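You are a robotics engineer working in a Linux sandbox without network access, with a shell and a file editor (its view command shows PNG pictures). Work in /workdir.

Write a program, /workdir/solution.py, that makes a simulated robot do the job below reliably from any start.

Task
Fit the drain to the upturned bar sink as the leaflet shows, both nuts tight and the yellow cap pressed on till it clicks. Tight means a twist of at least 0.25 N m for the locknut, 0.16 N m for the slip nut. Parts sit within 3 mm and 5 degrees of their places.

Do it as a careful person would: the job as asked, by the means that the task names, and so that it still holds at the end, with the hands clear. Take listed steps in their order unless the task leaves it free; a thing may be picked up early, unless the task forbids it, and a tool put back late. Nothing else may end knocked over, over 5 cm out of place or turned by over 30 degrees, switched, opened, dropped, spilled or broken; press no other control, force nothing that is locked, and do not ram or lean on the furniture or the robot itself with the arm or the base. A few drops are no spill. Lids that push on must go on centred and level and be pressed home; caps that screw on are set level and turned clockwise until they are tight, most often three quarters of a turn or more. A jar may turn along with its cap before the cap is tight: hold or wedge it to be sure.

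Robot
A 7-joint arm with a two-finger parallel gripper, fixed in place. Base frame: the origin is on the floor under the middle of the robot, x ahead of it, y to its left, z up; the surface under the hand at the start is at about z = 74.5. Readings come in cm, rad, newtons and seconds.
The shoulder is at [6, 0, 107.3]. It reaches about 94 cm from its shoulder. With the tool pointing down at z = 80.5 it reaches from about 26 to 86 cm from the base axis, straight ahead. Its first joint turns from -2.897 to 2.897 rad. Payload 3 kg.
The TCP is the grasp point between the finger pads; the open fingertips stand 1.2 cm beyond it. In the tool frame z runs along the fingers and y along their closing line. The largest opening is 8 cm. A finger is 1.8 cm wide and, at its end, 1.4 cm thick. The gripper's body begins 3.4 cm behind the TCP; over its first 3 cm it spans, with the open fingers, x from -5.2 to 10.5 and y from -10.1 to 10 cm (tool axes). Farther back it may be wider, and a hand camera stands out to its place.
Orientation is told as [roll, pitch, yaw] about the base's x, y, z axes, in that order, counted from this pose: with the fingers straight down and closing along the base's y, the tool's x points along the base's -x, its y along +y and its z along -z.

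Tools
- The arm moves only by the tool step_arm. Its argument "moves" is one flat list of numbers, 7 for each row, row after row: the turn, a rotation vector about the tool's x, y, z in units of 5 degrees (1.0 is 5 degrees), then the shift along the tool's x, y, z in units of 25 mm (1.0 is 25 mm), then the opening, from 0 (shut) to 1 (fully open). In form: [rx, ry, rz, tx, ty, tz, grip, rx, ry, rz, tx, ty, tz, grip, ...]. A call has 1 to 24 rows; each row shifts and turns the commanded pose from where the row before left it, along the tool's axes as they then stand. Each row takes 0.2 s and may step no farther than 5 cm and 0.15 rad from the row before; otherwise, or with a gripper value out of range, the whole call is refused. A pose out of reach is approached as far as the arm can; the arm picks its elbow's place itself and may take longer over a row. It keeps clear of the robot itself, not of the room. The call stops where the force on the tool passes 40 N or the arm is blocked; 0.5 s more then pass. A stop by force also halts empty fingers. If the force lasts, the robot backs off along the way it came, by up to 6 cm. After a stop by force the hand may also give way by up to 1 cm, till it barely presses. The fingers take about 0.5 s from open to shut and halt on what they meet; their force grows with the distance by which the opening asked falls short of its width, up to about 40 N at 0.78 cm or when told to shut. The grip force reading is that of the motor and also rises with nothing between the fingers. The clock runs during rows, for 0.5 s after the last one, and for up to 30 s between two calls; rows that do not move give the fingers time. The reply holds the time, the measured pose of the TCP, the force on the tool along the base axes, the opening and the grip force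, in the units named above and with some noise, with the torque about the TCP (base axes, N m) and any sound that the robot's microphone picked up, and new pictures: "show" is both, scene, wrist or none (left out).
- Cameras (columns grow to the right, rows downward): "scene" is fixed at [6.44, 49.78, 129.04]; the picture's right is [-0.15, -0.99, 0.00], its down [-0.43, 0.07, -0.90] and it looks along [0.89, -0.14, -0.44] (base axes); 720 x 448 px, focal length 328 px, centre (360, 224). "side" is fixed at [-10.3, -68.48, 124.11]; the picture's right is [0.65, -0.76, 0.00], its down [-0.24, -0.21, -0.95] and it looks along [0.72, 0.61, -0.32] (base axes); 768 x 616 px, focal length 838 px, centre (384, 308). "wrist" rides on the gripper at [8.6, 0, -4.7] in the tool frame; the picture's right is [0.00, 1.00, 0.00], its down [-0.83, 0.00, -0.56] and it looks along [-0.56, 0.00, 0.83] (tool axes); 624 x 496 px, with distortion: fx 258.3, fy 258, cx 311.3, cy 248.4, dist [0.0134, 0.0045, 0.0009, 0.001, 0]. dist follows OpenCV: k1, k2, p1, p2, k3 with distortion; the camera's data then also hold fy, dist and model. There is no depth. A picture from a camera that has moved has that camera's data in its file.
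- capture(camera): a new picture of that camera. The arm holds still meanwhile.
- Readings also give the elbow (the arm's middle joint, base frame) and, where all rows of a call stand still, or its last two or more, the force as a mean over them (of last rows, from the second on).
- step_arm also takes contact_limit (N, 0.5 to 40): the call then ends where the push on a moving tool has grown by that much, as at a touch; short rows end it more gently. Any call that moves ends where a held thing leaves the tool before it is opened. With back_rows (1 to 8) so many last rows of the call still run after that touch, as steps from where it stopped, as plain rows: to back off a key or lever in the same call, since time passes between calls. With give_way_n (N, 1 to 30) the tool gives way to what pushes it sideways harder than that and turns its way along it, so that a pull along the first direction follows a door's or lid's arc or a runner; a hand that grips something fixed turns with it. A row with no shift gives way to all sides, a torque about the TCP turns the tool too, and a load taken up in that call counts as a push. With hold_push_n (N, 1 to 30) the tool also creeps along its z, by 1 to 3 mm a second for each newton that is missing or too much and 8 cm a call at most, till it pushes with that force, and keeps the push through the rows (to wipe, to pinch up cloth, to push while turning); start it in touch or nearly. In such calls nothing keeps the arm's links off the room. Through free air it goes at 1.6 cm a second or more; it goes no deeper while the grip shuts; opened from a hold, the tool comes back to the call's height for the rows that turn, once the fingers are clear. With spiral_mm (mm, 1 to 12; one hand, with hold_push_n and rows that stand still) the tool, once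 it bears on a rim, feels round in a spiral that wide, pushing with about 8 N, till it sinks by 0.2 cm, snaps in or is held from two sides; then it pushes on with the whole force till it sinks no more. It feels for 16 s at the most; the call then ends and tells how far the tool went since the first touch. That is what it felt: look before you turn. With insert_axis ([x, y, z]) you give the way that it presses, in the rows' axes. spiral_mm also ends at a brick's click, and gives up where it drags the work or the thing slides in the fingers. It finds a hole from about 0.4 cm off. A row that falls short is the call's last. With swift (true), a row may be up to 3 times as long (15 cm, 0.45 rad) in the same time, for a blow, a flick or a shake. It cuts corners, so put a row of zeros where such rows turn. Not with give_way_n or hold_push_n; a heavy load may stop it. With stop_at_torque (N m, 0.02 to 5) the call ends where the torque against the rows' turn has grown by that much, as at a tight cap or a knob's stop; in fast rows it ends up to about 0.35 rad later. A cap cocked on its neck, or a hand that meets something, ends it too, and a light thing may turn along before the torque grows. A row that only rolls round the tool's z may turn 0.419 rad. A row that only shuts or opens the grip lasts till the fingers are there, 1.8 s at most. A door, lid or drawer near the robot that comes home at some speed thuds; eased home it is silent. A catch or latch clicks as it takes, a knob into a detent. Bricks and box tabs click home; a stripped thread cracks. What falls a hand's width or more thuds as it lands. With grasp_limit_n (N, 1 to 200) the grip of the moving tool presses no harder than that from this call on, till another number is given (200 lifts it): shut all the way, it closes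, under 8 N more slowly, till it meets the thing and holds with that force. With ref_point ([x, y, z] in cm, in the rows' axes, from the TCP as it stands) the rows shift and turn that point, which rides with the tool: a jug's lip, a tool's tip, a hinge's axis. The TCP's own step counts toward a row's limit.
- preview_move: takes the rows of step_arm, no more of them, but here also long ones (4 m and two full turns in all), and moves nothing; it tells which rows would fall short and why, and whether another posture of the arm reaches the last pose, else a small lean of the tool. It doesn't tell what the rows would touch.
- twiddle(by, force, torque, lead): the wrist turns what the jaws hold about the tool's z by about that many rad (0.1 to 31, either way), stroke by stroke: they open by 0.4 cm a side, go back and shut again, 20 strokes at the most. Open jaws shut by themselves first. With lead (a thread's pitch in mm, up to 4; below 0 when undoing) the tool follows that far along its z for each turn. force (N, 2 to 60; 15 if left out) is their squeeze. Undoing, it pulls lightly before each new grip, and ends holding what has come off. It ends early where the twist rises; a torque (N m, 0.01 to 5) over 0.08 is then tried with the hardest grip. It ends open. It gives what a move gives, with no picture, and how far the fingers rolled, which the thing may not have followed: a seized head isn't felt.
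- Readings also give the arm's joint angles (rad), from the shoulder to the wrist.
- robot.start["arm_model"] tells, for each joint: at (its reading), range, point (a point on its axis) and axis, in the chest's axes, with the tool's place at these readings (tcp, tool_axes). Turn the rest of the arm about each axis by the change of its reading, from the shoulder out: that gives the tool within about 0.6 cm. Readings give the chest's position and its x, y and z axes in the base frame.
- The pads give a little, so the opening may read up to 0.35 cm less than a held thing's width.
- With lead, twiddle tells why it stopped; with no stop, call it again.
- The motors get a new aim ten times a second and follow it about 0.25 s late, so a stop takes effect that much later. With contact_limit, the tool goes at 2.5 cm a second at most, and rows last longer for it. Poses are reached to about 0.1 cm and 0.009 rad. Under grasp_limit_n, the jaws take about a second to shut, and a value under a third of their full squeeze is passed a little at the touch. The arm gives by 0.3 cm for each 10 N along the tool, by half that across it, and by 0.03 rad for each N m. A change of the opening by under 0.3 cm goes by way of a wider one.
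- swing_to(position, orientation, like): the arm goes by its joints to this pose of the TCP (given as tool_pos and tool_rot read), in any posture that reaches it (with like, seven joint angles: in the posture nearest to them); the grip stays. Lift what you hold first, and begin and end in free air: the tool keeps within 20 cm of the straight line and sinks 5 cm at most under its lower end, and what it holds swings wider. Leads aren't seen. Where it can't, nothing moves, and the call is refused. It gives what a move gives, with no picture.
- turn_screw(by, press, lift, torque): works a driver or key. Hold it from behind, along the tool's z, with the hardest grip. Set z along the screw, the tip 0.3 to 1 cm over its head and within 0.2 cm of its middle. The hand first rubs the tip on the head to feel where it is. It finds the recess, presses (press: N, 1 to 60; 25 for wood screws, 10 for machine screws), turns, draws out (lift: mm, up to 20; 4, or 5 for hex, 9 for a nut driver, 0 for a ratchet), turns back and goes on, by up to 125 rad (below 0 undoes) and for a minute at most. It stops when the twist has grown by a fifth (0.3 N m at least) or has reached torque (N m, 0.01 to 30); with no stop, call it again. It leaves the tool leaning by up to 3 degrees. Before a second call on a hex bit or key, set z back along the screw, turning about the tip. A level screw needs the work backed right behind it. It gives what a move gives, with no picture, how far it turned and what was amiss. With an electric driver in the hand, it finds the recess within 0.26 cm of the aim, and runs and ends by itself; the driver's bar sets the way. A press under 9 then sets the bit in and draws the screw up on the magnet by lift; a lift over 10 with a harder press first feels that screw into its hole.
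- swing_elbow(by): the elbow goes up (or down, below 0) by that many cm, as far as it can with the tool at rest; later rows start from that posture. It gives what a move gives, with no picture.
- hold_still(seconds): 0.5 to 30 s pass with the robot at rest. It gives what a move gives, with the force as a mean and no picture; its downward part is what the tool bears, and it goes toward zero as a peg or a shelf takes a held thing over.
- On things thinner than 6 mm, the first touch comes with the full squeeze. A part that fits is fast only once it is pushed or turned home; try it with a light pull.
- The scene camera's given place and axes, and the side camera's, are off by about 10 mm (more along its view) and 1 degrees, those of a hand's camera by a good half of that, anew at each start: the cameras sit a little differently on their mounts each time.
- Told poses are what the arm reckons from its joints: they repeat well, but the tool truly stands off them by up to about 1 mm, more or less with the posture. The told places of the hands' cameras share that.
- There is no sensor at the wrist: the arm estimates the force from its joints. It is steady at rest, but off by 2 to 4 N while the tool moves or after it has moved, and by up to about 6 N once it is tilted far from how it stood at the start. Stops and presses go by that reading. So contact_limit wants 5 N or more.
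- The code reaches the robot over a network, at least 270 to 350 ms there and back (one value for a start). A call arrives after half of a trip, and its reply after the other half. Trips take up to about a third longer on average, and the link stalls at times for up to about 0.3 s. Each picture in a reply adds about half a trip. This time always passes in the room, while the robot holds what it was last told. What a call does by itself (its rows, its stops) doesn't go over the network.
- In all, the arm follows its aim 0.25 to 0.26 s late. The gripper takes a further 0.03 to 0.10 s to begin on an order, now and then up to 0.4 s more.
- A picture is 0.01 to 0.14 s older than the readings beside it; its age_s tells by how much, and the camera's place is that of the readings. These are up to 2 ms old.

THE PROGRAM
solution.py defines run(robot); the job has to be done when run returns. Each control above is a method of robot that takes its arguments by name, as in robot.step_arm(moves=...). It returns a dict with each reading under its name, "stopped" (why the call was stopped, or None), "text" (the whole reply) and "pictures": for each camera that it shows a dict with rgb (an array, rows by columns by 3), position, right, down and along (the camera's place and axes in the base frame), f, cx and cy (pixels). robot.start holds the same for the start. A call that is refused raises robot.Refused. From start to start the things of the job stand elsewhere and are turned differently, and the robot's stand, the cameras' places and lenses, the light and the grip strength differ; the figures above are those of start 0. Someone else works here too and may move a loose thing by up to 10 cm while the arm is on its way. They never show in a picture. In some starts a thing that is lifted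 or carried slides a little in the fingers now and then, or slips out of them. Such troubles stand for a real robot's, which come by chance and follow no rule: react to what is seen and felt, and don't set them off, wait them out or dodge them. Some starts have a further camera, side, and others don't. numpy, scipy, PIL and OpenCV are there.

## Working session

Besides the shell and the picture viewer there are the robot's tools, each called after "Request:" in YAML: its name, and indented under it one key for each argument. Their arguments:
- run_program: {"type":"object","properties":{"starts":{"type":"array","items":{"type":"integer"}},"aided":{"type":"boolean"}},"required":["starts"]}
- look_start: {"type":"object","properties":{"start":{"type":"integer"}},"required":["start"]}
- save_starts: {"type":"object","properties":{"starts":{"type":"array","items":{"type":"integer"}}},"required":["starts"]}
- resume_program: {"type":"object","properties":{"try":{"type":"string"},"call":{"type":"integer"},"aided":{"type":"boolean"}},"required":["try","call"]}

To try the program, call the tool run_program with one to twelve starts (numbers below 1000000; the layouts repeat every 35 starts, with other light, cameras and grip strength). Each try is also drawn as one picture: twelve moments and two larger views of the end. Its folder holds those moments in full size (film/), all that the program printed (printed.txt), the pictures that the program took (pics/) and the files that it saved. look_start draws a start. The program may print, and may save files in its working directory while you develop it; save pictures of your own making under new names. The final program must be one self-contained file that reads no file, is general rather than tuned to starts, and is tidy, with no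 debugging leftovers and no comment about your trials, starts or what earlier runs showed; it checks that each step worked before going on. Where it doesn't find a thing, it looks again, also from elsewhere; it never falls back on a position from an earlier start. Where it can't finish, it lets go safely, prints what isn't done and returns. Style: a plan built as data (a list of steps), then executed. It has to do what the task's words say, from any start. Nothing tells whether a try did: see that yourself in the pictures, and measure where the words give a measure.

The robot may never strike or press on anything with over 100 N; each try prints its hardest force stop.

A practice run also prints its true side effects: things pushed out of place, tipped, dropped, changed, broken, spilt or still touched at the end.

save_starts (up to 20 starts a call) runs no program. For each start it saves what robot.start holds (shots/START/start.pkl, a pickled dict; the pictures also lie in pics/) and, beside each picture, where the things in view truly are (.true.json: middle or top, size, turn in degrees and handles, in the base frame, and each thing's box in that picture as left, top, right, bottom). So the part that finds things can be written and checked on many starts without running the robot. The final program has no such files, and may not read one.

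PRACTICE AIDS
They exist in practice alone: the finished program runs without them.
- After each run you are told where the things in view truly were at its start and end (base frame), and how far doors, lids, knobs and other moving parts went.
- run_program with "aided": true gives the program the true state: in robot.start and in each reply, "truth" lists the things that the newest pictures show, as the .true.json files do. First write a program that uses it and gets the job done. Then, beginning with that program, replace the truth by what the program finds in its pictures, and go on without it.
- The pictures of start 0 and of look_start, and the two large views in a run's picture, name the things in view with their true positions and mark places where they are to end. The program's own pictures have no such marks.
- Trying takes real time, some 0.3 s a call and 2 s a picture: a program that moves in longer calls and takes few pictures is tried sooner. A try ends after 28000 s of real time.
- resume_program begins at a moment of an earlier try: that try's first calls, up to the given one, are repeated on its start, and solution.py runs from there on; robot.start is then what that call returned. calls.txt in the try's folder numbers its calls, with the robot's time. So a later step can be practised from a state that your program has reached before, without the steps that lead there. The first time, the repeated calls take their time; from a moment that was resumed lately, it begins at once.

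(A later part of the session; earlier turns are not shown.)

```bash
cd /workdir; cat src/a_head.py src/b_arm.py src/c_room.py
```

```text
"""Fit the drain to the upturned bar sink, in the order of the leaflet.

Everything is found with the wrist camera, by fitting the outlines of the known
shapes to its pictures.  Lengths are in cm, angles in rad, forces in N.
"""
import math
from contextlib import contextmanager, suppress
from dataclasses import dataclass, field, replace

import cv2
import numpy as np
from scipy.optimize import least_squares
from scipy.spatial.transform import Rotation

X, Y, Z = np.eye(3)
DOWN = np.diag([-1.0, 1.0, -1.0])        # the tool's axes with the fingers straight down
deg = math.radians

TABLE = 74.5
BOARD = TABLE + 1.2
PEG = BOARD + 0.8                        # the shoulder of a peg, on which a ring lies
SINK = BOARD + 10.35                     # the sink's bottom, which faces up
BOSS = SINK + 0.45                       # the flat round the drain
DRAIN = BOSS + 3.58                      # the drain's mouth
TIP = 1.18                               # from the TCP to the fingertips


class Setback(Exception):
    """Something went otherwise than planned; the step may be tried again."""


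class Undone(Setback):
    """A part that was put on before is no longer in its place."""

    def __init__(self, part):
        super().__init__(f"the {part.name} is no longer in its place")
        self.part = part


class Failure(Exception):
    """The job cannot be finished."""


# ---------------------------------------------------------------- geometry

def norm(v):
    return float(np.linalg.norm(v))


def unit(v):
    return np.asarray(v, float) / max(norm(v), 1e-9)


def turn(vector):
    return cv2.Rodrigues(np.asarray(vector, float))[0]


def rotvec(matrix):
    return Rotation.from_matrix(matrix).as_rotvec()


def angle(a, b):
    return math.acos(np.clip(unit(a) @ unit(b), -1, 1))


def align(a, b):
    """The shortest rotation that takes direction a to direction b."""
    axis = np.cross(a, b)
    return turn(unit(axis if norm(axis) > 1e-6 else np.cross(a, [0.6, 0.8, 0])) * angle(a, b))


def grid(*axes):
    return np.stack(np.meshgrid(*axes, indexing="ij"), -1).reshape(-1, len(axes))


def batches(count, size):
    return np.array_split(np.arange(count), count // size + 1)


@dataclass(frozen=True)
class Pose:
    p: np.ndarray
    R: np.ndarray = field(default_factory=lambda: np.eye(3))

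    def __matmul__(self, other):
        return Pose(self.p + self.R @ other.p, self.R @ other.R)

    def __call__(self, points):
        return np.asarray(points, float) @ self.R.T + self.p

    @property
    def inverse(self):
        return Pose(-self.R.T @ self.p, self.R.T)

    @property
    def axis(self):
        return self.R[:, 2]

    def shifted(self, by):
        return Pose(self.p + by, self.R)

    def at_height(self, z):
        return Pose(np.array([self.p[0], self.p[1], z]), self.R)

    def back(self, distance):
        return self.shifted(-distance * self.axis)

    def turned(self, vector, about):
        rotation = turn(vector)
        return Pose(about + rotation @ (self.p - about), rotation @ self.R)

    def towards(self, other, step=4.5, swing=0.14):
        """Evenly spaced poses from this one (left out) to the other."""
        w = rotvec(self.R.T @ other.R)
        n = max(1, math.ceil(norm(other.p - self.p) / step), math.ceil(norm(w) / swing))
        return [Pose(self.p + (other.p - self.p) * k / n, self.R @ turn(w * k / n))
                for k in range(1, n + 1)]


# ---------------------------------------------------------------- the arm

STRAIGHT = 0.467                         # the fourth joint's angle with the arm at full stretch
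LINK = 5.5                               # the radius of the forearm and the wrist


class Chain:
    """The arm's kinematics, to tell beforehand what it can reach and where its links go."""

    def __init__(self, start):
        model = start["arm_model"]
        chest = Pose(np.array(start["chest position"]), np.array(start["chest axes"]).T)
        self.at = np.array(model["at"])
        self.low, self.high = np.array(model["range"]).T
        self.points = chest(model["point"])
        self.axes = np.array([unit(chest.R @ axis) for axis in model["axis"]])
        self.tool = chest @ Pose(np.array(model["tcp"]), np.array(model["tool_axes"]).T)
        self.shoulder = self.points[0]

    def forward(self, q):
        """The tool's pose, and a point and the direction of each joint's axis."""
        R, t, points, axes = np.eye(3), np.zeros(3), [], []
        for point, axis, change in zip(self.points, self.axes, q - self.at):
            points.append(R @ point + t)
            axes.append(R @ axis)
            R = R @ turn(axis * change)
            t = points[-1] - R @ point
        return Pose(t, R) @ self.tool, np.array(points), np.array(axes)

    def bearing(self, point):
        return math.atan2(point[1] - self.shoulder[1], point[0] - self.shoulder[0])

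    def solve(self, goal, margin=0.1):
        """Joint angles, elbow up, that reach the goal with a margin to the limits; or None."""
        if norm(goal.back(21).p - self.shoulder) > 81:
            return None
        q = np.array([self.bearing(goal.back(15).p), 0.5, 0, 1.6, 0, 1.3, (self.low[6] + self.high[6]) / 2])
        for joint, column in ((4, 2), (5, 2), (6, 0)):
            pose, _, axes = self.forward(q)
            have, want = np.cross(axes[joint], pose.R[:, column]), np.cross(axes[joint], goal.R[:, column])
            q[joint] += math.atan2(np.cross(have, want) @ axes[joint], have @ want)
        low, high = self.low + margin, self.high - margin
        low[3] = STRAIGHT + 0.05
        free = np.array([1, 1, 0.15, 1, 1, 1, 1])
        for _ in range(30):
            q = np.clip(q, low, high)
            pose, points, axes = self.forward(q)
            error = np.r_[goal.p - pose.p, 25 * rotvec(goal.R @ pose.R.T)]
            if norm(error) < 0.1:
                return q
            jacobian = np.vstack([np.cross(axes, pose.p - points).T, 25 * axes.T]) * free
            step = free * (jacobian.T @ np.linalg.solve(jacobian @ jacobian.T + np.eye(6), error))
            q = q + step * min(1, 0.5 / np.abs(step).max())
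        return None

    def links(self, q):
        """Points along the middle of the forearm and the wrist."""
        pose, points, axes = self.forward(q)
        fork = [points[5] + out * axes[5] - back * axes[4] for out, back in ((4, 0), (8, 0), (6.5, 6), (4, 12))]
        return np.vstack([np.linspace(points[3], points[5], 8), fork, [pose.back(d).p for d in (13, 17, 21, 25)]])


def box_points(low, high, spacing=1.4):
    """Points on the faces of a box."""
    points = grid(*(np.linspace(a, b, math.ceil((b - a) / spacing) + 1) for a, b in zip(low, high)))
    return points[(np.isclose(points, low) | np.isclose(points, high)).any(1)]


HAND = np.vstack([box_points((-2.2, -10.1, -5.0), (2.2, 10.1, -3.45)),
                  box_points((-3.2, -10.1, -10.0), (3.2, 10.1, -5.0), 2.0),
                  box_points((-5.2, -2.0, -9.0), (-3.2, 2.0, -4.6)),
                  box_points((7.3, -1.6, -9.0), (10.6, 1.6, -4.6)),
                  box_points((3.2, -1.2, -11.0), (7.3, 1.2, -7.0))])


def finger_points(width):
    """Points on the two fingers, in the tool's frame: an array of 2 x n x 3."""
    one = np.array([(x, width / 2 + share * thickness, z)
                    for z, thickness in ((TIP, 1.4), (0.3, 1.4), (-0.6, 1.5), (-2.0, 2.1), (-3.4, 2.7))
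                    for x in (-0.9, 0, 0.9) for share in (0, 0.5, 1)])
    return np.array([one, one * [1, -1, 1]])


def hand_points(width):
    return np.vstack([HAND, *finger_points(width)])


class Arm:
    """Moves the tool through absolute poses, and keeps the newest readings."""

    def __init__(self, robot):
        self.robot = robot
        self.chain = Chain(robot.start)
        self.opening = 8.0
        self.held = None                 # the part between the fingers
        self.hold = None                 # its pose in the tool's frame
        self.clicks = 0
        self.read(robot.start)

    def read(self, reply):
        self.reply = reply
        self.pose = Pose(np.array(reply["tool_pos"], float),
                         Rotation.from_euler("xyz", reply["tool_rot"]).as_matrix() @ DOWN)
        self.joints = np.array(reply["joint angles"])
        self.width = reply["width"]
        self.clicks += any(line.startswith("heard") and ("snap" in line or "click" in line)
                           for line in reply["text"].splitlines())
        return reply

    def follow(self, path, rest=0, all_the_way=True, **options):
        """Step through the poses.  True if a limit of contact or torque, given in the options, ended it."""
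        path = list(path) + [path[-1]] * rest
        while path:
            path = self.pose.towards(path[0], 4.9, 0.148) + path[1:]
            moves, before = [], self.pose
            for pose in path[:24]:
                moves += [*rotvec(before.R.T @ pose.R) / deg(5),
                          *before.R.T @ (pose.p - before.p) / 2.5, self.opening / 8]
                before = pose
            path = path[24:]
            why = self.read(self.robot.step_arm(moves=[float(m) for m in moves], **options))["stopped"]
            if why and ("as much as was asked" in why or "by the amount asked" in why):
                return True
            if why and "left the tool" in why:
                raise Setback("the part slipped out of the fingers")
            if why:
                raise Setback("the arm was stopped: " + why)
            if norm(self.pose.p - before.p) > 3.0:
                if all_the_way:
                    raise Setback("the arm fell short")
                break
        return False

    def go(self, goal, step=4.5, rest=0):
        self.follow(self.pose.towards(goal, step), rest)

    def settle(self, goal, within=0.04):
        """Go to a pose in free air and trim off what is left of the error."""
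        for _ in range(5):
            self.go(goal, step=2.0)
            if norm(self.pose.p - goal.p) < within:
                break

    def feel(self, goal, limit=7.0):
        """Creep to the goal; True if the tool met something on the way."""
        return self.follow(self.pose.towards(goal, step=0.25), contact_limit=limit)

    def nudge(self, by=(0, 0, 0), rest=0, **options):
        """Shift the commanded pose, which in contact is not the measured one."""
        return self.follow([self.pose.shifted(np.asarray(by, float))], rest, **options)

    def grip(self, opening, force=200, rest=2):
        self.opening = opening
        self.nudge(rest=rest, grasp_limit_n=force)


# ---------------------------------------------------------------- what the hand must keep clear of

@dataclass(frozen=True)
class Block:
    """A box, rounded about its own z axis."""
    pose: Pose
    half: tuple
    rounding: float = 0.0

    def distance(self, points):
        d = np.abs((points - self.pose.p) @ self.pose.R) - self.half
        dx, dy = d[:, 0] + self.rounding, d[:, 1] + self.rounding
        side = (np.hypot(np.maximum(dx, 0), np.maximum(dy, 0))
                + np.minimum(np.maximum(dx, dy), 0) - self.rounding)
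        return (np.hypot(np.maximum(side, 0), np.maximum(d[:, 2], 0))
                + np.minimum(np.maximum(side, d[:, 2]), 0))


PEGS = ((-7.5, 19.0), (2.0, 19.0))       # in the jig's frame, whose origin is under the drain


class Room:
    """The table, the jig with the sink, the leaflet and the parts seen so far."""

    def __init__(self, jig):
        self.jig = jig
        self.leaflet = jig @ Pose(-3 * X)    # the frame of LEAFLET; on the safe side until it is measured
        self.stack = DRAIN               # the top of what has been fitted
        self.parts = {}                  # part -> its pose, for those that lie about
        cells = jig(grid(*[np.arange(-34.95, 35, 0.1)] * 2, [TABLE + 0.5]))
        tops = [np.where(block.distance(cells) < 0, block.pose.p[2] + block.half[2], TABLE)
                for block in self.supports()]
        self.heights = np.max(tops, 0).reshape(700, 700)

    @contextmanager
    def supposing(self, without, stack=None):
        """The room as it will be with some parts gone, and with more fitted."""
        before = self.parts, self.stack
        self.parts = {part: pose for part, pose in self.parts.items() if part not in without}
        self.stack = stack or self.stack
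        try:
            yield
        finally:
            self.parts, self.stack = before

    def stand(self, u, v, half_u, half_v, top, rounding=0.0):
        middle = Pose(np.array([u, v, (TABLE + top) / 2]))
        return Block(self.jig @ middle, (half_u, half_v, (top - TABLE) / 2), rounding)

    def supports(self):
        return [self.stand(0, 0, 13.5, 31, BOARD), self.stand(0, 0, 13.0, 13.0, BOARD + 1.2),
                self.stand(0, 0, 10.6, 10.6, SINK, 3.5), self.stand(0, 0, 3.6, 3.6, BOSS, 3.6),
                *(self.stand(u, v, r, r, top, r) for u, v in PEGS for r, top in ((2.6, PEG), (2.17, PEG + 0.15)))]

    def obstacles(self, but=None):
        leaflet = self.leaflet @ Pose(np.array([30.2, 30.0, 84.8]), turn(deg(30) * Y))
        return [self.stand(0, 0, 2.4, 2.4, min(self.stack, DRAIN + 1.0), 2.4),
                self.stand(0, 0, 1.9, 1.9, self.stack, 1.9), Block(leaflet, (7.0, 29.0, 16.0)),
                *(Block(pose @ Pose(part.middle), (part.radius, part.radius, part.height / 2), part.radius)
                  for part, pose in self.parts.items() if part is not but)]

    def ground(self, spots):
        """The height of what would carry a thing at each of these places (x, y)."""
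        cells = ((spots - self.jig.p[:2]) @ self.jig.R[:2, :2] + 35) / 0.1
        return self.heights[tuple(np.moveaxis(np.clip(cells, 0, 699).astype(int), -1, 0))]

    def gaps(self, points, but=None):
        """How far each point is from everything but that part."""
        blocks = self.supports() + self.obstacles(but)
        return np.min([points[:, 2] - TABLE] + [block.distance(points) for block in blocks], 0)

    def gap(self, points, but=None):
        return self.gaps(points, but).min()

    def could_carry(self, points):
        """Whether a thing with these points neither floats nor is sunk, and is no drawing on the leaflet."""
        gap = np.min([points[:, 2] - TABLE] + [block.distance(points) for block in self.supports()])
        u, v, _ = self.leaflet.inverse(points.mean(0))
        return -1.3 < gap < 2.0 and not (u > 19 and v > 8)

    def on_axis(self, point):
        """Whether a point is over the flat round the drain."""
        return norm((point - self.jig.p)[:2]) < 2.5

    def in_sight(self, eye, points):
        """Which of the points the sink does not hide from the eye."""
        ray = points + np.linspace(0.04, 0.6, 12)[:, None, None] * (eye - points)
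        return (ray[..., 2] > self.ground(ray[..., :2]) - 1.5).all(0)
```

```bash
cd /workdir; cat src/d_view.py src/e_shape.py src/f_parts.py
```

```text
# ---------------------------------------------------------------- pictures

BINS = 12                                # directions in which edges are told apart


def camera_pose(picture):
    axes = np.array([picture["right"], picture["down"], picture["along"]], float).T
    return Pose(np.array(picture["position"], float), Rotation.from_matrix(axes).as_matrix())


def sample(image, pixels):
    """The image's values at fractional pixels (column, row), of any shape."""
    flat = pixels.reshape(-1, 2)
    padded = np.zeros(((len(flat) // 1024 + 1) * 1024, 2), np.float32)
    padded[:len(flat)] = flat
    values = cv2.remap(image, padded.reshape(-1, 1024, 2), None, cv2.INTER_LINEAR, borderMode=cv2.BORDER_REPLICATE)
    return values.reshape(len(padded), -1)[:len(flat)].reshape(pixels.shape[:-1] + image.shape[2:])


class View:
    """A picture of the wrist camera, with its lens, its place and its edges."""

    def __init__(self, picture, tool, width, trim, room=None):
        self.picture, self.tool, self.trim, self.room = picture, tool, trim, room
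        self.told = camera_pose(picture)
        self.rgb = np.ascontiguousarray(picture["rgb"])
        self.size = np.array(self.rgb.shape[1::-1])
        r, g, b = cv2.split(cv2.GaussianBlur(np.sqrt(self.rgb.astype(np.float32) + 8), (0, 0), 0.8))
        grey = (r + g + b) / 3
        self.tones = cv2.merge([grey, 1.2 * (r - g), 1.2 * (g - b)])
        self.hues = 2 * np.log(cv2.merge([r / g, g / b, grey / np.median(grey)]))
        self.free = np.pad(np.ones(self.size[::-1] - 8, bool), 4)
        self.maps = {}
        self.screen = None               # a shape that hides what is behind it, and its origin
        for finger in finger_points(width):
            self.blank(tool(finger))

    def blank(self, points):
        """Leave out what these points, as a solid, hide."""
        hidden = np.zeros(self.free.shape, np.uint8)
        cv2.fillConvexPoly(hidden, cv2.convexHull(self.project(points).astype(np.int32)), 1)
        self.free &= cv2.dilate(hidden, np.ones((7, 7), np.uint8)) == 0

    @property
    def eye(self):
        return self.told @ Pose(self.trim[:3], turn(self.trim[3:6]))

    def project(self, points):
        eye, lens = self.eye, self.picture
        local = (points - eye.p) @ eye.R
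        depth = np.maximum(local[..., 2], 0.3)
        x, y = np.clip(local[..., 0] / depth, -3, 3), np.clip(local[..., 1] / depth, -3, 3)
        k1, k2, p1, p2, k3 = lens["dist"]
        r2 = x * x + y * y
        radial = 1 + r2 * (k1 + r2 * (k2 + r2 * k3))
        u = x * radial + 2 * p1 * x * y + p2 * (r2 + 2 * x * x)
        v = y * radial + p1 * (r2 + 2 * y * y) + 2 * p2 * x * y
        return np.stack([lens["f"] * u + lens["cx"], lens["fy"] * v + lens["cy"]], -1) - 0.5

    def sees(self, points):
        """Which points lie in or about the picture, near enough and not behind the sink."""
        seen = ((np.abs(self.project(points) - self.size / 2) < self.size / 2 + 20).all(-1)
                & (np.linalg.norm(points - self.eye.p, axis=-1) < (48 if self.room else 70)))
        if self.room:
            seen[seen] = self.room.in_sight(self.eye.p, points[seen] + 0.5 * Z)
        return seen

    def shows(self, points, pixels):
        """Which of n x m points, at these pixels, are not hidden."""
        shown = self.free[self.cells(pixels)]
        if self.screen:
            shape, origin = self.screen
            shown = shown & ~shape.hides(points - origin, (self.eye.p - origin)[None])
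        return shown

    def cells(self, pixels):
        """Row and column indices of pixels, held inside the picture."""
        whole = np.clip(np.rint(pixels), 0, self.size - 1).astype(int)
        return whole[..., 1], whole[..., 0]

    def edges(self, slack):
        """For each direction: how clear an edge there is within slack pixels, in per cent."""
        if slack not in self.maps:
            gx, gy = (cv2.Sobel(self.tones, cv2.CV_32F, *order, scale=1 / 8) for order in ((1, 0), (0, 1)))
            xx, xy, yy = (gx * gx).sum(2), (gx * gy).sum(2), (gy * gy).sum(2)
            strength = np.sqrt(np.hypot(xx - yy, 2 * xy))
            clear = strength ** 2 / (strength ** 2 + 0.12 ** 2)
            doubled = np.arctan2(2 * xy, xx - yy)
            disc = cv2.getStructuringElement(cv2.MORPH_ELLIPSE, (2 * slack + 1,) * 2)
            layers = np.zeros((BINS, *clear.shape), np.int8)
            for k in range(BINS):
                layer = clear * np.maximum(np.cos(doubled - math.tau * k / BINS), 0) ** 3
                layer = cv2.GaussianBlur(cv2.dilate(layer, disc), (0, 0), 0.4 + 0.6 * slack)
                layers[k] = np.rint(100 * (layer - 0.6 * cv2.blur(layer, (31, 31))))
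            self.maps = dict([*self.maps.items(), (slack, layers)][-4:])
        return self.maps[slack]


# ---------------------------------------------------------------- shapes and how they look

def circle(radius, z, spacing):
    a = np.linspace(0, math.tau, max(12, round(math.tau * radius / spacing)), endpoint=False)
    return (np.c_[radius * np.cos(a), radius * np.sin(a), np.full(len(a), z)],
            np.c_[-np.sin(a), np.cos(a), np.zeros(len(a))])


def segment(a, b, spacing):
    a, b = np.array(a, float), np.array(b, float)
    n = max(1, round(norm(b - a) / spacing))
    return a + (b - a) * ((np.arange(n) + 0.5) / n)[:, None], np.tile(unit(b - a), (n, 1))


def polygon(corners):
    return tuple(zip(corners, corners[1:] + corners[:1]))


def rectangle(u0, u1, v0, v1, z):
    return polygon([(u0, v0, z), (u1, v0, z), (u1, v1, z), (u0, v1, z)])


def hexagon(flats, z):
    r = flats / math.sqrt(3)
    return polygon([(r * math.cos(deg(a)), r * math.sin(deg(a)), z) for a in range(0, 360, 60)])


@dataclass(frozen=True, eq=False)
class Shape:
    """A thing round its z axis, by the edges that it shows in a picture."""
    rims: tuple = ()                     # circles: radius, height
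    walls: tuple = ()                    # cylinders, seen by their flanks: radius, from, to
    lines: tuple = ()                    # straight edges: from, to
    solids: tuple = ()                   # tubes that hide what is behind: inner, outer, from, to

    def __add__(self, other):
        return Shape(self.rims + other.rims, self.walls + other.walls,
                     self.lines + other.lines, self.solids + other.solids)

    def outline(self, eyes, spacing):
        """For each of n eyes: m points on the edges, their directions, and which are seen."""
        fixed = [circle(*rim, spacing) for rim in self.rims] + [segment(*line, spacing) for line in self.lines]
        points, along = ([np.tile(np.vstack(part), (len(eyes), 1, 1))] for part in zip(*fixed))
        bearing, distance = np.arctan2(eyes[:, 1], eyes[:, 0]), np.hypot(eyes[:, 0], eyes[:, 1])
        shown = [np.ones(points[0].shape[:2], bool)]
        for radius, low, high in self.walls:
            flank = segment(Z * low, Z * high, 1.3 * spacing)[0]
            for side in (-1, 1):
                a = bearing + side * np.arccos(radius / np.maximum(distance, radius))
                points.append(radius * np.c_[np.cos(a), np.sin(a), 0 * a][:, None] + flank)
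                along.append(np.tile(Z, points[-1].shape[:2] + (1,)))
                shown.append(np.repeat(distance[:, None] > radius + 0.15 * np.abs(eyes[:, 2:]), len(flank), 1))
        points = np.concatenate(points, 1)
        return points, np.concatenate(along, 1), np.concatenate(shown, 1) & ~self.hides(points, eyes)

    def hides(self, points, eyes):
        rays = eyes[:, None] - points
        rise = np.where(np.abs(rays[..., 2]) < 1e-6, 1e-6, rays[..., 2])
        a = (rays[..., :2] ** 2).sum(-1) + 1e-9
        b = (rays[..., :2] * points[..., :2]).sum(-1)
        c = (points[..., :2] ** 2).sum(-1)
        hidden = np.zeros(points.shape[:2], bool)
        for inner, outer, low, high in self.solids:
            t0, t1 = (low + 0.03 - points[..., 2]) / rise, (high - 0.03 - points[..., 2]) / rise
            t0, t1 = np.maximum(np.minimum(t0, t1), 0), np.minimum(np.maximum(t0, t1), 1)
            near, start, end = (a * t * t + 2 * b * t + c for t in (np.clip(-b / a, t0, t1), t0, t1))
            hidden |= (t1 > t0) & (near < (outer - 0.04) ** 2) & (np.maximum(start, end) > (inner + 0.04) ** 2)
        return hidden


def drawn(view, shape, places, turns, spacing):
    """The shape's edges in a view, for n poses: points, pixels, their normals, which are seen."""
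    eyes = np.einsum("ni,nij->nj", view.eye.p - places, turns)
    points, along, seen = shape.outline(eyes, spacing)
    world = points @ turns.transpose(0, 2, 1) + places[:, None]
    pixels = view.project(world)
    along = view.project(world + 0.02 * along @ turns.transpose(0, 2, 1)) - pixels
    normals = along[..., ::-1] * [-1, 1] / (np.linalg.norm(along, axis=-1, keepdims=True) + 1e-9)
    return points, pixels, normals, seen & view.shows(world, pixels)


def support(views, shape, places, turns, slack, spacing):
    """How well the pictures bear out the shape's edges, for each of n poses; about 0 to 0.8."""
    total, count = np.zeros(len(places)), np.zeros(len(places))
    for view in views:
        for some in batches(len(places), 500):
            some = some[view.sees(places[some])]
            if len(some):
                _, pixels, normals, seen = drawn(view, shape, places[some], turns[some], spacing)
                bins = np.rint(np.arctan2(normals[..., 1], normals[..., 0]) * BINS / math.pi).astype(int) % BINS
                total[some] += (view.edges(slack)[(bins, *view.cells(pixels))] * seen).sum(1, dtype=np.float32)
                count[some] += seen.sum(1)
    return total / 100 / (count + 3 / spacing)


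def nearest_edges(view, pixels, normals, reach):
    """How far along each normal the picture's edge lies, and how clear it is."""
    steps = np.arange(-reach - 1, reach + 1.01, 0.5)
    line = pixels[:, None] + steps[:, None] * normals[:, None]
    beside = (normals[:, ::-1] * [-1, 1])[:, None]
    profile = sum(sample(view.tones, line + k * beside) for k in (-1, 0, 1)) / 3
    slope = np.linalg.norm(profile[:, 2:] - profile[:, :-2], axis=-1)
    before, here, after = slope[:, :-2], slope[:, 1:-1], slope[:, 2:]
    clear = here ** 2 / (here ** 2 + 0.12 ** 2) * ((here >= before) & (here > after))
    best = np.argmax(clear * here ** 0.3 * np.exp(-(steps[2:-2] / reach) ** 2), 1)
    before, here, after, clear = (v[np.arange(len(best)), best] for v in (before, here, after, clear))
    return steps[2:-2][best] + 0.25 * (before - after) / np.minimum(before - 2 * here + after, -1e-6), clear


def refine(views, scene, spread, reaches=(5, 3, 3, 2, 2, 2)):
    """Least squares on the edges.  scene(x) gives the shapes with their poses for the
    unknowns x, which are about 0 with the given spread.  Returns x and, for each bit
    of edge, how clearly it was found in its place."""
    spread = np.array(spread, float)
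    x = np.zeros(len(spread))
    for reach in reaches:
        marks, offsets, clears = [], [], []
        for k, (shape, pose) in enumerate(scene(x)):
            for view in views:
                *all_of, seen = drawn(view, shape, pose.p[None], pose.R[None], 0.2)
                points, pixels, normals = (v[seen] for v in all_of)
                if len(points) and view.sees(pose.p[None])[0]:
                    offset, clear = nearest_edges(view, pixels, normals, reach)
                    marks.append((k, view, points, pixels, normals))
                    offsets.append(offset)
                    clears.append(clear)
        if not marks:
            return x, np.zeros(0)
        offset, clear = np.concatenate(offsets), np.concatenate(clears)
        columns = []
        for small in np.eye(len(x)) * 1e-3:
            moved = scene(x + small)
            columns.append(np.concatenate([((view.project(moved[k][1](points)) - pixels) * normals).sum(1) / 1e-3
                                           for k, view, points, pixels, normals in marks]))
        jacobian, step = np.array(columns).T, np.zeros(len(x))
        for scale in (reach / 2, reach / 3, reach / 4, reach / 4):
            weighted = jacobian.T * (0.3 * clear / (1 + ((offset - jacobian @ step) / scale) ** 2))
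            step = np.linalg.solve(weighted @ jacobian + np.diag(spread ** -2), weighted @ offset - x / spread ** 2)
        x = x + step
    scene(x)
    return x, clear * (np.abs(offset - jacobian @ step) < 1.0)


# ---------------------------------------------------------------- the things of the job

@dataclass(frozen=True, eq=False)
class Part:
    """A part as it stands the right way up, with its origin in the middle of its foot."""
    name: str
    shape: Shape
    radius: float
    height: float
    core: tuple                          # a circle inside its material: radius, height
    tint: tuple                          # its hues (see View), and how far they may be off
    width: float = 0.0                   # between the fingers
    pinch: float = 0.0                   # the height at which they take it
    depth: float = 0.0                   # how far their tips should go beyond that
    force: float = 0.0
    either_way_up: bool = False
    flats: bool = False

    @property
    def middle(self):
        return Z * self.height / 2

    @property
    def thin(self):
        return self.height < 0.5

    @property
    def hull(self):
        return np.vstack([circle(self.radius, z, 0.5)[0] for z in (0, self.height / 2, self.height)])


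def ring(inner, outer, height):
    return Shape(rims=((inner, height), (outer, height), (inner, 0.0), (outer, 0.0)),
                 solids=((inner, outer, 0.0, height),))


# The sink, from the middle of its bottom: two pads, the label and the foot of the boss.
MARKINGS = Shape(rims=((3.87, 0.0),),
                 lines=(rectangle(-5.0, 5.0, 4.6, 7.0, 0.06) + rectangle(-5.0, 5.0, -7.0, -4.6, 0.06)
                        + rectangle(-6.71, -4.89, -3.51, 3.51, 0.03)))
BARE_DRAIN = Shape(rims=((1.27, 3.86), (1.83, 3.97), (1.92, 2.45), (2.33, 2.3), (2.33, 0.53)),
                   walls=((1.92, 2.45, 3.7), (2.33, 0.53, 2.3)),
                   solids=((1.27, 1.92, 2.2, 3.86), (1.27, 2.33, 0.0, 2.3)))
DRAIN_AND_PIPE = BARE_DRAIN + Shape(solids=((0.0, 1.5, 4.0, 12.6),))
MARKINGS_ROUND = BARE_DRAIN + Shape(rims=MARKINGS.rims)
PEG_TOPS = Shape(lines=sum((polygon([tuple(p) for p in circle(2.2, PEG + 0.15 - SINK, 1.1)[0] + [u, v, 0]])
                            for u, v in PEGS), ()))
LEAFLET = Shape(lines=tuple(((u, 16, z - SINK), (u, 44, z - SINK)) for u, z in ((17.4, 74.8), (32.4, 100.85))))
BARE_SINK = Part("sink", MARKINGS + BARE_DRAIN, 4.0, 0.0, (5.8, 0.0), ((0.02, 0.0, 0.0), (0.15, 0.2, 2.0)))
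SINK_IN_JIG = replace(BARE_SINK, shape=BARE_SINK.shape + PEG_TOPS)

GASKET = Part("rubber gasket", ring(2.4, 2.91, 0.3), 2.9, 0.3, (2.64, 0.15),
              ((0.04, 0.01, -0.8), (0.2, 0.2, 0.45)), width=0.57, pinch=0.15, depth=0.6, force=15,
              either_way_up=True)
FRICTION_RING = Part("friction ring", ring(2.4, 2.93, 0.2), 2.9, 0.2, (2.66, 0.1),
                     ((0.64, 0.15, -0.2), (0.28, 0.25, 1.0)), width=5.8, pinch=0.1, depth=0.48, force=10,
                     either_way_up=True)
LOCKNUT = Part("locknut",
               Shape(rims=((2.38, 1.0), (2.38, 0.0)), lines=hexagon(5.71, 1.0) + hexagon(5.71, 0.0),
                     solids=((2.38, 2.95, 0.0, 1.0),)),
               3.2, 1.0, (2.62, 0.5), ((0.05, 0.07, 0.0), (0.16, 0.24, 1.2)),
               width=5.68, pinch=0.55, depth=0.38, force=20, either_way_up=True, flats=True)
WASHER = Part("flanged washer",
              Shape(rims=((1.07, 1.15), (1.28, 1.15), (1.39, 0.28), (1.67, 0.18), (1.67, 0.0), (1.07, 0.0)),
                    walls=((1.36, 0.35, 1.1),), solids=((1.07, 1.36, 0.0, 1.15), (1.07, 1.67, 0.0, 0.18))),
              1.66, 1.15, (1.22, 0.55), ((-0.35, -0.43, -0.4), (0.3, 0.3, 1.2)),
              width=2.67, pinch=0.75, depth=0.33, force=10)
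TAILPIECE = Part("tailpiece",
                 Shape(rims=((1.41, 8.46), (1.55, 8.46), (1.88, 0.16)), walls=((1.57, 0.25, 8.4),),
                       solids=((1.41, 1.56, 0.0, 8.46),)),
                 1.85, 8.5, (1.5, 4.2), ((0.15, 0.2, -0.3), (0.5, 0.6, 3.0)),
                 width=3.15, pinch=6.8, depth=1.18, force=15)
SLIP_NUT = Part("slip nut",
                Shape(rims=((1.64, 1.78), (2.26, 1.78), (2.44, -0.02), (2.0, 0.0)), walls=((2.44, 0.05, 1.65),),
                      solids=((1.64, 2.3, 1.5, 1.78), (2.0, 2.4, 0.0, 1.65))),
                2.4, 1.8, (2.05, 1.4), ((0.04, 0.06, 0.2), (0.13, 0.17, 0.7)),
                width=4.75, pinch=0.95, depth=0.53, force=25)
CAP = Part("yellow cap",
           Shape(rims=((1.93, 1.6), (1.92, 0.0), (1.6, 0.0)), walls=((1.92, 0.0, 1.6),),
                 solids=((0.0, 1.92, 1.4, 1.6), (1.6, 1.92, 0.0, 1.6))),
           1.93, 1.7, (1.4, 1.1), ((0.15, 0.95, 0.0), (0.25, 0.42, 1.2)),
           width=3.8, pinch=0.85, depth=0.53, force=30)
PARTS = (FRICTION_RING, WASHER, CAP, GASKET, SLIP_NUT, LOCKNUT, TAILPIECE)    # the plainest to see first


@dataclass(frozen=True)
class Seat:
    """Where a part goes, by the heights of its foot."""
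    entry: float                         # where it first meets what is there
    let_go: float
    rest: float                          # where it then lies
    play: float                          # how much higher it may stop, or lie
    off: float                           # how far it may lie from the drain's axis
    tilt: float
    on: Part = None                      # what it is aimed at, if not the drain


SEATS = {
    GASKET: Seat(DRAIN, DRAIN + 0.3, BOSS, 2.6, 0.8, deg(40)),
    FRICTION_RING: Seat(DRAIN, BOSS + 0.5, BOSS + 0.3, 2.2, 0.8, deg(40)),
    LOCKNUT: Seat(DRAIN, BOSS + 1.75, BOSS + 1.4, 0.6, 0.3, deg(6)),
    WASHER: Seat(DRAIN, DRAIN - 0.13, DRAIN - 0.15, 0.35, 0.17, deg(6)),
    TAILPIECE: Seat(DRAIN + 1.0, DRAIN + 0.1, DRAIN + 0.1, 0.5, 0.4, deg(4), WASHER),
    SLIP_NUT: Seat(DRAIN + 8.6, DRAIN + 4.1, DRAIN - 0.4, 0.8, 0.3, deg(7), TAILPIECE),
    CAP: Seat(DRAIN + 8.6, DRAIN + 7.35, DRAIN + 7.3, 0.4, 0.4, deg(6), TAILPIECE),
}
LOCKNUT_HOME = BOSS + 0.5                # the heights of the nuts' feet when they are screwed down
SLIP_NUT_HOME = DRAIN - 1.1
```

```bash
cd /workdir; cat src/g_find.py src/h_pilot.py src/i_scout.py
```

```text
# ---------------------------------------------------------------- finding things in pictures

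def likeness(views, part, places, turns):
    """How like the part's colour the pictures are where it would be, for n poses; 0 to 1."""
    total, count = np.zeros(len(places)), np.zeros(len(places))
    core = circle(*part.core, part.core[0] / 2)[0]
    for view in views:
        for some in batches(len(places), 4000):
            some = some[view.sees(places[some] + turns[some] @ part.middle)]
            points = core @ turns[some].transpose(0, 2, 1) + places[some, None]
            pixels = view.project(points)
            off = (((sample(view.hues, pixels) - part.tint[0]) / part.tint[1]) ** 2).sum(-1)
            free = view.shows(points, pixels)
            total[some] += (free / (1 + off ** 2)).sum(1)
            count[some] += free.sum(1)
    return total / np.maximum(count, 1)


def merit(views, part, places, turns, slack, spacing):
    """Edges and colour together, for n poses."""
    scores, colour = np.zeros(len(places)), likeness(views, part, places, turns)
    likely = np.flatnonzero(colour > 0.12)
    scores[likely] = support(views, part.shape, places[likely], turns[likely], slack, spacing)
    return scores * (0.4 + 0.6 * colour)


def peaks(places, scores, count, apart):
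    """Indices of the best scores that lie apart."""
    scores, best = scores.copy(), []
    while len(best) < count and len(scores) and scores.max() > 0.03:
        best.append(scores.argmax())
        scores[np.linalg.norm(places - places[best[-1]], axis=1) < apart] = 0
    return best


def varied(part, pose, x):
    """The pose shifted by x[:3] and turned by x[3:], in the part's own axes and about its middle."""
    return pose.turned(pose.R @ x[3:], pose(part.middle)).shifted(pose.R @ x[:3])


def home_in(views, part, pose, spread, slacks=(4, 3, 2, 2, 1)):
    """Draw poses round the guess, and narrow down on the best of them."""
    random = np.random.default_rng(0)
    mean, root = np.zeros(6), np.diag(spread)
    for slack in slacks:
        x = mean + random.standard_normal((400, 6)) @ root.T
        x[0] = mean
        turns = pose.R @ Rotation.from_rotvec(x[:, 3:]).as_matrix()
        places = pose(part.middle + x[:, :3]) - turns @ part.middle
        best = x[np.argsort(-merit(views, part, places, turns, slack, part.radius / 4))[:20]]
        mean = best[:8].mean(0)
        root = np.linalg.cholesky(np.cov(best.T) + np.diag((0.08 * np.array(spread)) ** 2 + 1e-9))
    return varied(part, pose, mean)


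@dataclass(frozen=True)
class Fit:
    pose: Pose
    quality: float                       # the share of the edges found, less for a wrong colour
    evidence: float                      # edges found against edges missed


def fit(views, part, guess, spread=(0.3, 0.3, 0.3, 0.15, 0.15, 0.15), reaches=(4, 3, 2, 2, 2)):
    x, found = refine(views, lambda x: [(part.shape, varied(part, guess, x))], spread, reaches)
    pose = varied(part, guess, x)
    found = found * min(1, 0.3 + 1.2 * likeness(views, part, pose.p[None], pose.R[None])[0])
    return Fit(pose, found.sum() / (len(found) + 4), float((found - 0.4).sum()))


def upended(part, pose):
    return pose.turned(pose.R[:, 0] * math.pi, pose(part.middle))


def best_of(fits):
    return max(fits, key=lambda one: one.evidence)


def fit_widely(views, part, guesses):
    """The best fit near any of the guesses, with the part either way up."""
    swing = 0.4 / max(part.radius, part.height / 2)
    spread = (0.4, 0.4, 0.3, swing, swing, 0.25 * part.flats)
    if not part.either_way_up:
        guesses = guesses + [upended(part, guess) for guess in guesses]
    found = best_of(fit(views, part, start) for guess in guesses
                    for start in (guess, home_in(views, part, guess, spread)))
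    if part.either_way_up and found.pose.axis[2] < 0:
        return replace(found, pose=upended(part, found.pose))
    return found


def grounded(views, room, part, found):
    """The fit, corrected to lie flat on the ground if that agrees with the pictures."""
    up, middle = Z * np.sign(found.pose.axis[2]), found.pose(part.middle)
    height = room.ground(part.hull[:, :2] + middle[:2]).max() + part.height / 2
    if angle(found.pose.axis, up) > deg(8) or abs(middle[2] - height) > 0.8:
        return found
    level = align(found.pose.axis, up) @ found.pose.R
    guess = Pose(np.r_[middle[:2], height] - level @ part.middle, level)
    flat = fit(views, part, guess, (0.3, 0.3, 0.03, 0.002, 0.002, 0.1), (8, 5, 3, 2, 2))
    return flat if flat.quality > 0.85 * found.quality else found


def lowered(room, part, spots, attitude):
    """The height of the part's middle when it is let down, so turned, over each spot."""
    hull = (part.hull - part.middle) @ attitude.T
    return np.concatenate([(room.ground(spots[some, None] + hull[:, :2]) - hull[:, 2]).max(1)
                           for some in batches(len(spots), 1000)])


def resting_poses(room, part, spots, attitude):
    """Places and turns of the part lying at the spots, flat or leaning on a step."""
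    heights, turns = lowered(room, part, spots, attitude), np.tile(attitude, (len(spots), 1, 1))
    astride = np.flatnonzero(heights - room.ground(spots) > (heights - room.ground(spots)).min() + 0.2)
    if part.height < part.radius:
        for tilt, way in grid(np.radians([8, 15, 22, 29, 36, 43]), np.radians(np.arange(0, 360, 45))):
            leaning = turn(room.jig.R @ [math.cos(way), math.sin(way), 0] * tilt) @ attitude
            lower = lowered(room, part, spots[astride], leaning)
            better = lower < heights[astride]
            heights[astride[better]], turns[astride[better]] = lower[better], leaning
    return np.c_[spots, heights] - turns @ part.middle, turns


def attitudes(part, fallen):
    """How the part may lie: the right way up, or else on its head or its side."""
    if not fallen:
        return [turn(Z * deg(a)) for a in ((0, 20, 40) if part.flats else (0,))]
    sides = [turn(Z * deg(a)) @ turn(X * math.pi / 2) for a in range(0, 180, 15)]
    return ([] if part.either_way_up else [turn(X * math.pi)]) + ([] if part.thin else sides)


def candidates(views, room, part, spots):
    """Fits of the part at the most likely of the spots, best first."""
    for other, pose in room.parts.items():
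        if other is not part:
            spots = spots[np.linalg.norm(spots - pose(other.middle)[:2], axis=1) > other.radius + 0.5]
    fits = []
    for fallen in (False, True):
        poses = [resting_poses(room, part, spots, attitude) for attitude in attitudes(part, fallen)]
        if poses and not any(one.quality > 0.65 and one.evidence > 40 for one in fits):
            places, turns = (np.concatenate(column) for column in zip(*poses))
            scores = merit(views, part, places, turns, 3, part.radius / 4)
            for k in peaks(places + turns @ part.middle, scores, 3, 2.5):
                found = fit_widely(views, part, [Pose(places[k], turns[k])])
                if found.quality > 0.42 and room.could_carry(found.pose(part.hull)):
                    fits.append(found)
    return sorted(fits, key=lambda one: -one.evidence)


def spot_sink(view):
    """The best fit of the sink in its jig to one picture, or None."""
    spots = grid(np.arange(-10, 95, 0.7), np.arange(-90, 90, 0.7), [SINK])
    level = np.tile(np.eye(3), (len(spots), 1, 1))
    grey = likeness([view], SINK_IN_JIG, spots, level) > 0.5
    spots, level = spots[grey], level[grey]
    spots = spots[peaks(spots, support([view], MARKINGS_ROUND, spots, level, 2, 0.6), 25, 1.0)]
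    if not len(spots):
        return None
    yaws = np.array([turn(Z * deg(a)) for a in range(0, 360, 4)])
    places, turns = np.repeat(spots, len(yaws), 0), np.tile(yaws, (len(spots), 1, 1))
    best = merit([view], SINK_IN_JIG, places, turns, 3, 0.8).argmax()
    return fit([view], SINK_IN_JIG, Pose(places[best], turns[best]), (0.5, 0.5, 0.5, 0.005, 0.005, 0.05))


def spot_leaflet(views, sink):
    """The frame in which the leaflet's foot and top edge lie as in LEAFLET, or None."""
    shifts, yaws = grid(np.arange(-9, 9, 0.25), np.radians(np.arange(-8, 9))).T
    places, turns = sink(shifts[:, None] * X), sink.R @ Rotation.from_rotvec(yaws[:, None] * Z).as_matrix()
    scores = support(views, LEAFLET, places, turns, 2, 1.0)
    return Pose(places[scores.argmax()], turns[scores.argmax()]).at_height(0) if scores.max() > 0.42 else None


def calibrate(views, trim, guess):
    """Find the sink, and how the camera truly sits (trim), from pictures all round the drain."""
    marks = np.vstack([np.array(MARKINGS.lines)[:, 0], Z * 4])
    seen = []
    for view in views:
        alone = home_in([view], BARE_SINK, guess, (1.0, 1.0, 0.7, 0.01, 0.01, 0.03), (12, 8, 6, 4, 3, 2, 1))
        seen.append(view.project(alone(marks)))
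        view.maps.clear()

    def scene(x):
        trim[:] = x[4:]
        return [(BARE_SINK.shape, guess.turned(Z * x[3], guess.p).shifted(x[:3]))]

    def misfit(x):
        points = scene(x)[0][1](marks)
        return np.r_[np.ravel([view.project(points) - pixels for view, pixels in zip(views, seen)]) / 2, x / spread]

    spread = np.array([1.5, 1.5, 1.0, 0.05, 0.5, 0.5, 0.5, 0.01, 0.01, 0.01])
    rough = least_squares(misfit, np.zeros(10), loss="cauchy", f_scale=2.0, x_scale=spread).x
    x, found = refine(views, lambda x: scene(rough + x), spread, (6, 4, 3, 3, 2, 2, 2))
    return Fit(scene(rough + x)[0][1], found.mean(), float((found - 0.45).sum()))


# ---------------------------------------------------------------- moving about and looking

class Pilot:
    """Finds the hand a clear way through the room, and drives it."""

    def __init__(self, arm):
        self.arm, self.chain = arm, arm.chain
        self.room = None

    def leeway(self, tool):
        """What the arm has to spare at this pose, in reach and between its links and the room; 0 if nothing."""
        q = self.chain.solve(tool, 0.15)
        if q is None or q[3] > 2.8 or q[5] < (-0.15 if abs(q[4]) < 1.2 else 0.5):
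            return 0.0
        return min(30 * (q[3] - STRAIGHT) ** 2, self.room.gap(self.chain.links(q)) - LINK)

    def reaches(self, *poses):
        return all(self.leeway(tool) > 1.3 for tool in poses)

    def body(self):
        """Points on the hand and on what it holds, in the tool's frame."""
        points = hand_points(self.arm.width)
        return np.vstack([points, self.arm.hold(self.arm.held.hull)]) if self.arm.held else points

    def raised(self, pose, height):
        """The pose lifted to a height, and drawn in as far as it takes; with its joint angles."""
        for inward in (0, 2, 4, 7, 10):
            lifted = pose.at_height(max(height, pose.p[2]))
            lifted = lifted.shifted(inward * unit((self.chain.shoulder - pose.p) * [1, 1, 0]))
            q = self.chain.solve(lifted, 0.05)
            if q is not None:
                return lifted, q
        return None

    def sweep(self, a, qa, b, qb):
        """Poses and joint angles from a to b, evenly in the joints."""
        off_a, off_b = self.chain.forward(qa)[0].inverse @ a, self.chain.forward(qb)[0].inverse @ b
        twist = rotvec(off_a.R.T @ off_b.R)
        poses, postures, last = [a], [qa], None
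        for share in np.linspace(0, 1, math.ceil(np.abs(qb - qa).sum() / 0.02) + 2):
            q = qa + share * (qb - qa)
            off = Pose(off_a.p + share * (off_b.p - off_a.p), off_a.R @ turn(share * twist))
            pose = self.chain.forward(q)[0] @ off
            if len(poses[-1].towards(pose)) > 1:
                poses.append(last[0])
                postures.append(last[1])
            last = pose, q
        return poses + [b], postures + [qb]

    def route(self, goal):
        """The lowest clear way: up, across and down."""
        body, here, ways = self.body(), self.arm.pose, []
        enough = min(2.0, self.room.gap(here(body)) - 0.2, self.room.gap(goal(body)) - 0.2) if self.room else 0
        for height in (0, 88, 94, 100, 106, 112):
            start, end = self.raised(here, height), self.raised(goal, height)
            if start and end:
                across, postures = self.sweep(*start, *end)
                path = here.towards(start[0]) + across + [end[0]] + end[0].towards(goal)
                if not self.room:
                    return path
                fine = [pose for a, b in zip([here] + path, path) for pose in a.towards(b, 2.0, 0.1)]
                gap = min(self.room.gap(np.vstack([pose(body) for pose in fine])),
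                          self.room.gap(np.vstack([self.chain.links(q) for q in postures])) - LINK)
                if gap >= enough:
                    return path
                ways.append((gap, path))
        gap, path = max(ways, key=lambda way: way[0], default=(-1, None))
        if gap < min(0.5, enough):
            raise Setback("there is no clear way for the hand")
        return path

    def travel(self, goal):
        for _ in range(2):
            self.arm.follow(self.route(goal), all_the_way=False)
            if norm(self.arm.pose.p - goal.p) < 0.6 and norm(rotvec(self.arm.pose.R.T @ goal.R)) < 0.04:
                return
            self.untangle()
        raise Setback("the arm fell short")

    def untangle(self):
        """Go up high and take a plain posture there, with all joints far from their ends."""
        arm = self.arm
        heading = turn(Z * self.chain.bearing(arm.pose.p))
        plain = Pose(self.chain.shoulder + heading @ [50, 0, 14], heading @ DOWN)
        for goal in (arm.pose.shifted(Z * 8), Pose(plain.p, arm.pose.R)):
            arm.follow(arm.pose.towards(goal), all_the_way=False)
        arm.read(arm.robot.swing_to(position=plain.p.tolist(),
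                                    orientation=Rotation.from_matrix(plain.R @ DOWN).as_euler("xyz").tolist(),
                                    like=self.chain.solve(plain).tolist()))


class Eye:
    """Takes the wrist camera to where it sees a place."""

    def __init__(self, pilot):
        self.pilot, self.arm = pilot, pilot.arm
        self.mount = self.arm.pose.inverse @ camera_pose(self.arm.robot.start["pictures"]["wrist"])
        self.trim = np.zeros(6)

    def shoot(self):
        picture = self.arm.robot.capture(camera="wrist")["pictures"]["wrist"]
        return View(picture, camera_pose(picture) @ self.mount.inverse, self.arm.width, self.trim, self.pilot.room)

    def vantage(self, target, distance, yaw, tilt, off):
        """The tool's pose that shows the target at off from the picture's middle, and the ray to it."""
        attitude = turn(Z * (self.arm.chain.bearing(target) + deg(yaw))) @ DOWN @ turn(Y * deg(tilt))
        ray = attitude @ self.mount.R @ unit([*off, 1])
        return Pose(target - distance * ray - attitude @ self.mount.p, attitude), ray

    def usable(self, tool, target, but=None):
        room, eye = self.pilot.room, tool(self.mount.p)
        sight = np.linspace(target + (7.0 if room.on_axis(target) else 3.5) * unit(eye - target), eye, 14)
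        return room.gap(tool(hand_points(8))) > 2.5 and room.gap(sight, but) > 0.8 and self.pilot.leeway(tool) > 4.0

    def look_at(self, target, distance, slant=deg(15), earlier=(), but=None):
        """A picture of the target, from about that slant and from elsewhere than the earlier views; or None."""
        options = []
        for yaw, tilt, farther in grid(range(-105, 200, 30), (-15, 0, 17, 34, 50), (0, 0.3, 0.7)):
            for off in ((0, 0), (0.45, -0.1), (-0.45, -0.1), (0, -0.45), (0, 0.35)):
                tool, ray = self.vantage(target, distance * (1 + farther), yaw, tilt, off)
                apart = min([angle(ray, target - view.eye.p) for view in earlier] + [deg(35) + slant / 2])
                cost = (0.15 * norm(rotvec(self.arm.pose.R.T @ tool.R)) + abs(angle(ray, -Z) - slant)
                        + 0.4 * norm(off) + 1.2 * farther - 2.5 * apart)
                options.append((cost, tool))
        for _, tool in sorted(options, key=lambda option: option[0]):
            if self.usable(tool, target, but):
                self.pilot.travel(tool)
                return self.shoot()
        return None


CALIBRATION = ((24, 0, 0, (0.3, 0)), (14, 0, 34, (-0.4, 0)), (14, -90, 0, (0, 0.2)), (22, -90, 34, (0.4, -0.3)),
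               (15, 0, -15, (0, 0)), (14, 90, 0, (0.3, -0.3)), (22, 90, 34, (-0.4, -0.3)),
               (20, 180, 0, (-0.3, 0.1)), (14, 180, 45, (0, 0)))      # distance, yaw, tilt, off
SURVEY = ((2, 28), (-15, 32), (-21, 12), (-21, -12), (-14, -32), (6, -29))
WIDER_SURVEY = ((18, -36), (19, -15), (18, 4), (0, 0), (8, 22), (-2, 42), (-26, 36), (-28, 0),
                (-26, -36), (-4, -44), (-4, -18))


class Scout:
    """Keeps track of where the sink and the parts are."""

    def __init__(self, eye):
        self.eye, self.pilot = eye, eye.pilot
        self.sink = None
        self.fitted = {}                 # part -> its pose on the drain, in the sink's frame

    @property
    def room(self):
        return self.pilot.room

    def find_sink(self):
        """Look round from high up, then go all round the drain."""
        self.pilot.room = None
        chain = self.pilot.chain
        for reach, bearing in ((40, 25), (40, -15), (40, 65), (55, 5), (55, 45), (40, -55), (40, 100)):
            heading = turn(Z * deg(bearing))
            self.pilot.travel(Pose(chain.shoulder + heading @ [reach, 0, 11], heading @ DOWN))
            overview = self.eye.shoot()
            rough = spot_sink(overview)
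            if rough and rough.quality > 0.6 and rough.evidence > 120:
                break
        else:
            raise Setback("the sink is not to be seen")
        self.settle_on(rough.pose)
        views, drain = [], self.sink(3 * Z)
        for vantage in CALIBRATION:
            tool = self.eye.vantage(drain, *vantage)[0]
            if self.eye.usable(tool, drain + Z):
                self.pilot.travel(tool)
                views.append(self.eye.shoot())
        found = calibrate(views, self.eye.trim, self.sink) if len(views) > 3 else None
        if not found or found.quality < 0.6:
            self.eye.trim[:] = 0
            raise Setback("the sink could not be measured")
        self.settle_on(found.pose)
        self.room.leaflet = spot_leaflet([overview] + views, self.sink) or self.room.leaflet

    def settle_on(self, sink):
        self.sink = Pose(sink.p, align(sink.axis, Z) @ sink.R).at_height(SINK)
        self.pilot.room = Room(self.sink.at_height(0))

    def sink_in(self, view):
        """The sink's pose as this picture has it, by its pads and label."""
        look = replace(BARE_SINK, shape=Shape(lines=MARKINGS.lines, solids=((0, 2.6, 0, self.room.stack - SINK),)))
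        if WASHER not in self.fitted:
            look = replace(look, shape=Shape(BARE_DRAIN.rims[:2], BARE_DRAIN.walls[:1], MARKINGS.lines, BARE_DRAIN.solids))
        spread = (0.3, 0.3, 0.1, 0.001, 0.001, 0.03)
        found = fit([view], look, self.sink, spread, (8, 5, 3, 2, 2))
        if found.quality < 0.6:
            rough = home_in([view], look, self.sink, (1.0, 1.0, 0.05, 0, 0, 0.06), (12, 8, 6, 4, 2, 1))
            found = best_of([found, fit([view], look, rough, spread)])
        if found.quality < 0.4:
            raise Setback("the sink is not where it was")
        self.sink = found.pose.at_height(SINK)
        return found.pose

    def survey(self, places, distance=32):
        views = (self.eye.look_at(np.r_[place, self.room.ground(place)], distance, slant=0) for place in places)
        return list(filter(None, views))

    def in_jig(self, places):
        return self.room.jig(np.c_[places, np.zeros(len(places))])[:, :2]

    def everywhere(self):
        return self.in_jig(grid(np.arange(-34, 28, 0.6), np.arange(-50, 50, 0.6)))

    def find_parts(self):
        """Note where the parts lie; those not seen now are searched for when they are wanted."""
        views = self.survey(self.in_jig(SURVEY))
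        for part in PARTS:
            for found in candidates(views, self.room, part, self.everywhere())[:1]:
                self.room.parts[part] = found.pose

    def inspect(self, part, guess):
        """The part's pose from two close views about the guess, or None if it is not there."""
        on_drain, guesses = self.room.on_axis(guess(part.middle)), [guess]
        if on_drain:
            heights = np.arange(SEATS[part].rest, SEATS[part].entry + 0.5, 1.2)
            guesses += [Pose(self.sink.at_height(z).p, guess.R) for z in heights]
        if part not in self.fitted:
            self.room.parts[part] = guess
        views, misses = [], []
        while len(views) < 2:
            view = self.eye.look_at(guess(part.middle), 15 + part.height / 2, deg(45 if on_drain else 15),
                                    views + misses, part)
            if not view:
                return None
            if on_drain:
                view.screen = (DRAIN_AND_PIPE if part is SLIP_NUT else BARE_DRAIN), self.sink_in(view).p
            found = fit_widely(views + [view], part, guesses)
            if fit([view], part, found.pose, (0.05,) * 3 + (0.02,) * 3).quality > 0.45:
                views.append(view)
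                guesses = guesses + [found.pose]
            else:
                misses.append(view)
                if len(misses) > len(views) + (2 if on_drain else 0):
                    return None
        if not on_drain:
            found = grounded(views, self.room, part, found)
            if not self.room.could_carry(found.pose(part.hull)):
                return None
            self.recheck_neighbours(views, part)
        self.room.parts[part] = found.pose
        return found.pose

    def recheck_neighbours(self, views, part):
        """Follow up other parts close by that have been moved."""
        here = self.room.parts[part].p
        for other, pose in list(self.room.parts.items()):
            if other is not part and norm(pose.p - here) < 14 and fit(views, other, pose).quality < 0.3:
                for found in candidates(views, self.room, other, self.around(pose.p))[:1]:
                    if found.quality > 0.55:
                        self.room.parts[other] = found.pose

    @staticmethod
    def around(point):
        return point[:2] + grid(*[np.arange(-15, 15, 0.6)] * 2)

    def locate(self, part):
        """The part's pose: where it was last seen, or else near by, or else anywhere."""
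        last = self.room.parts.get(part)
        pose = self.inspect(part, last) if last else None
        rounds = [(self.in_jig(SURVEY), 32, self.everywhere()), (self.in_jig(WIDER_SURVEY), 30, self.everywhere())]
        if last:
            aside = self.in_jig(np.array([[0, 6], [0, -6]])) - self.room.jig.p[:2]
            rounds.insert(0, (last.p[:2] + aside, 28, self.around(last.p)))
        for places, distance, spots in rounds:
            if pose:
                break
            self.room.parts.pop(part, None)
            for found in candidates(self.survey(places, distance), self.room, part, spots)[:3]:
                pose = pose or self.inspect(part, found.pose)
        pose = pose or self.inspect(part, self.sink.at_height(SEATS[part].rest))
        if not pose:
            self.room.parts.pop(part, None)
            raise Failure(f"the {part.name} is nowhere to be seen")
        return pose
```

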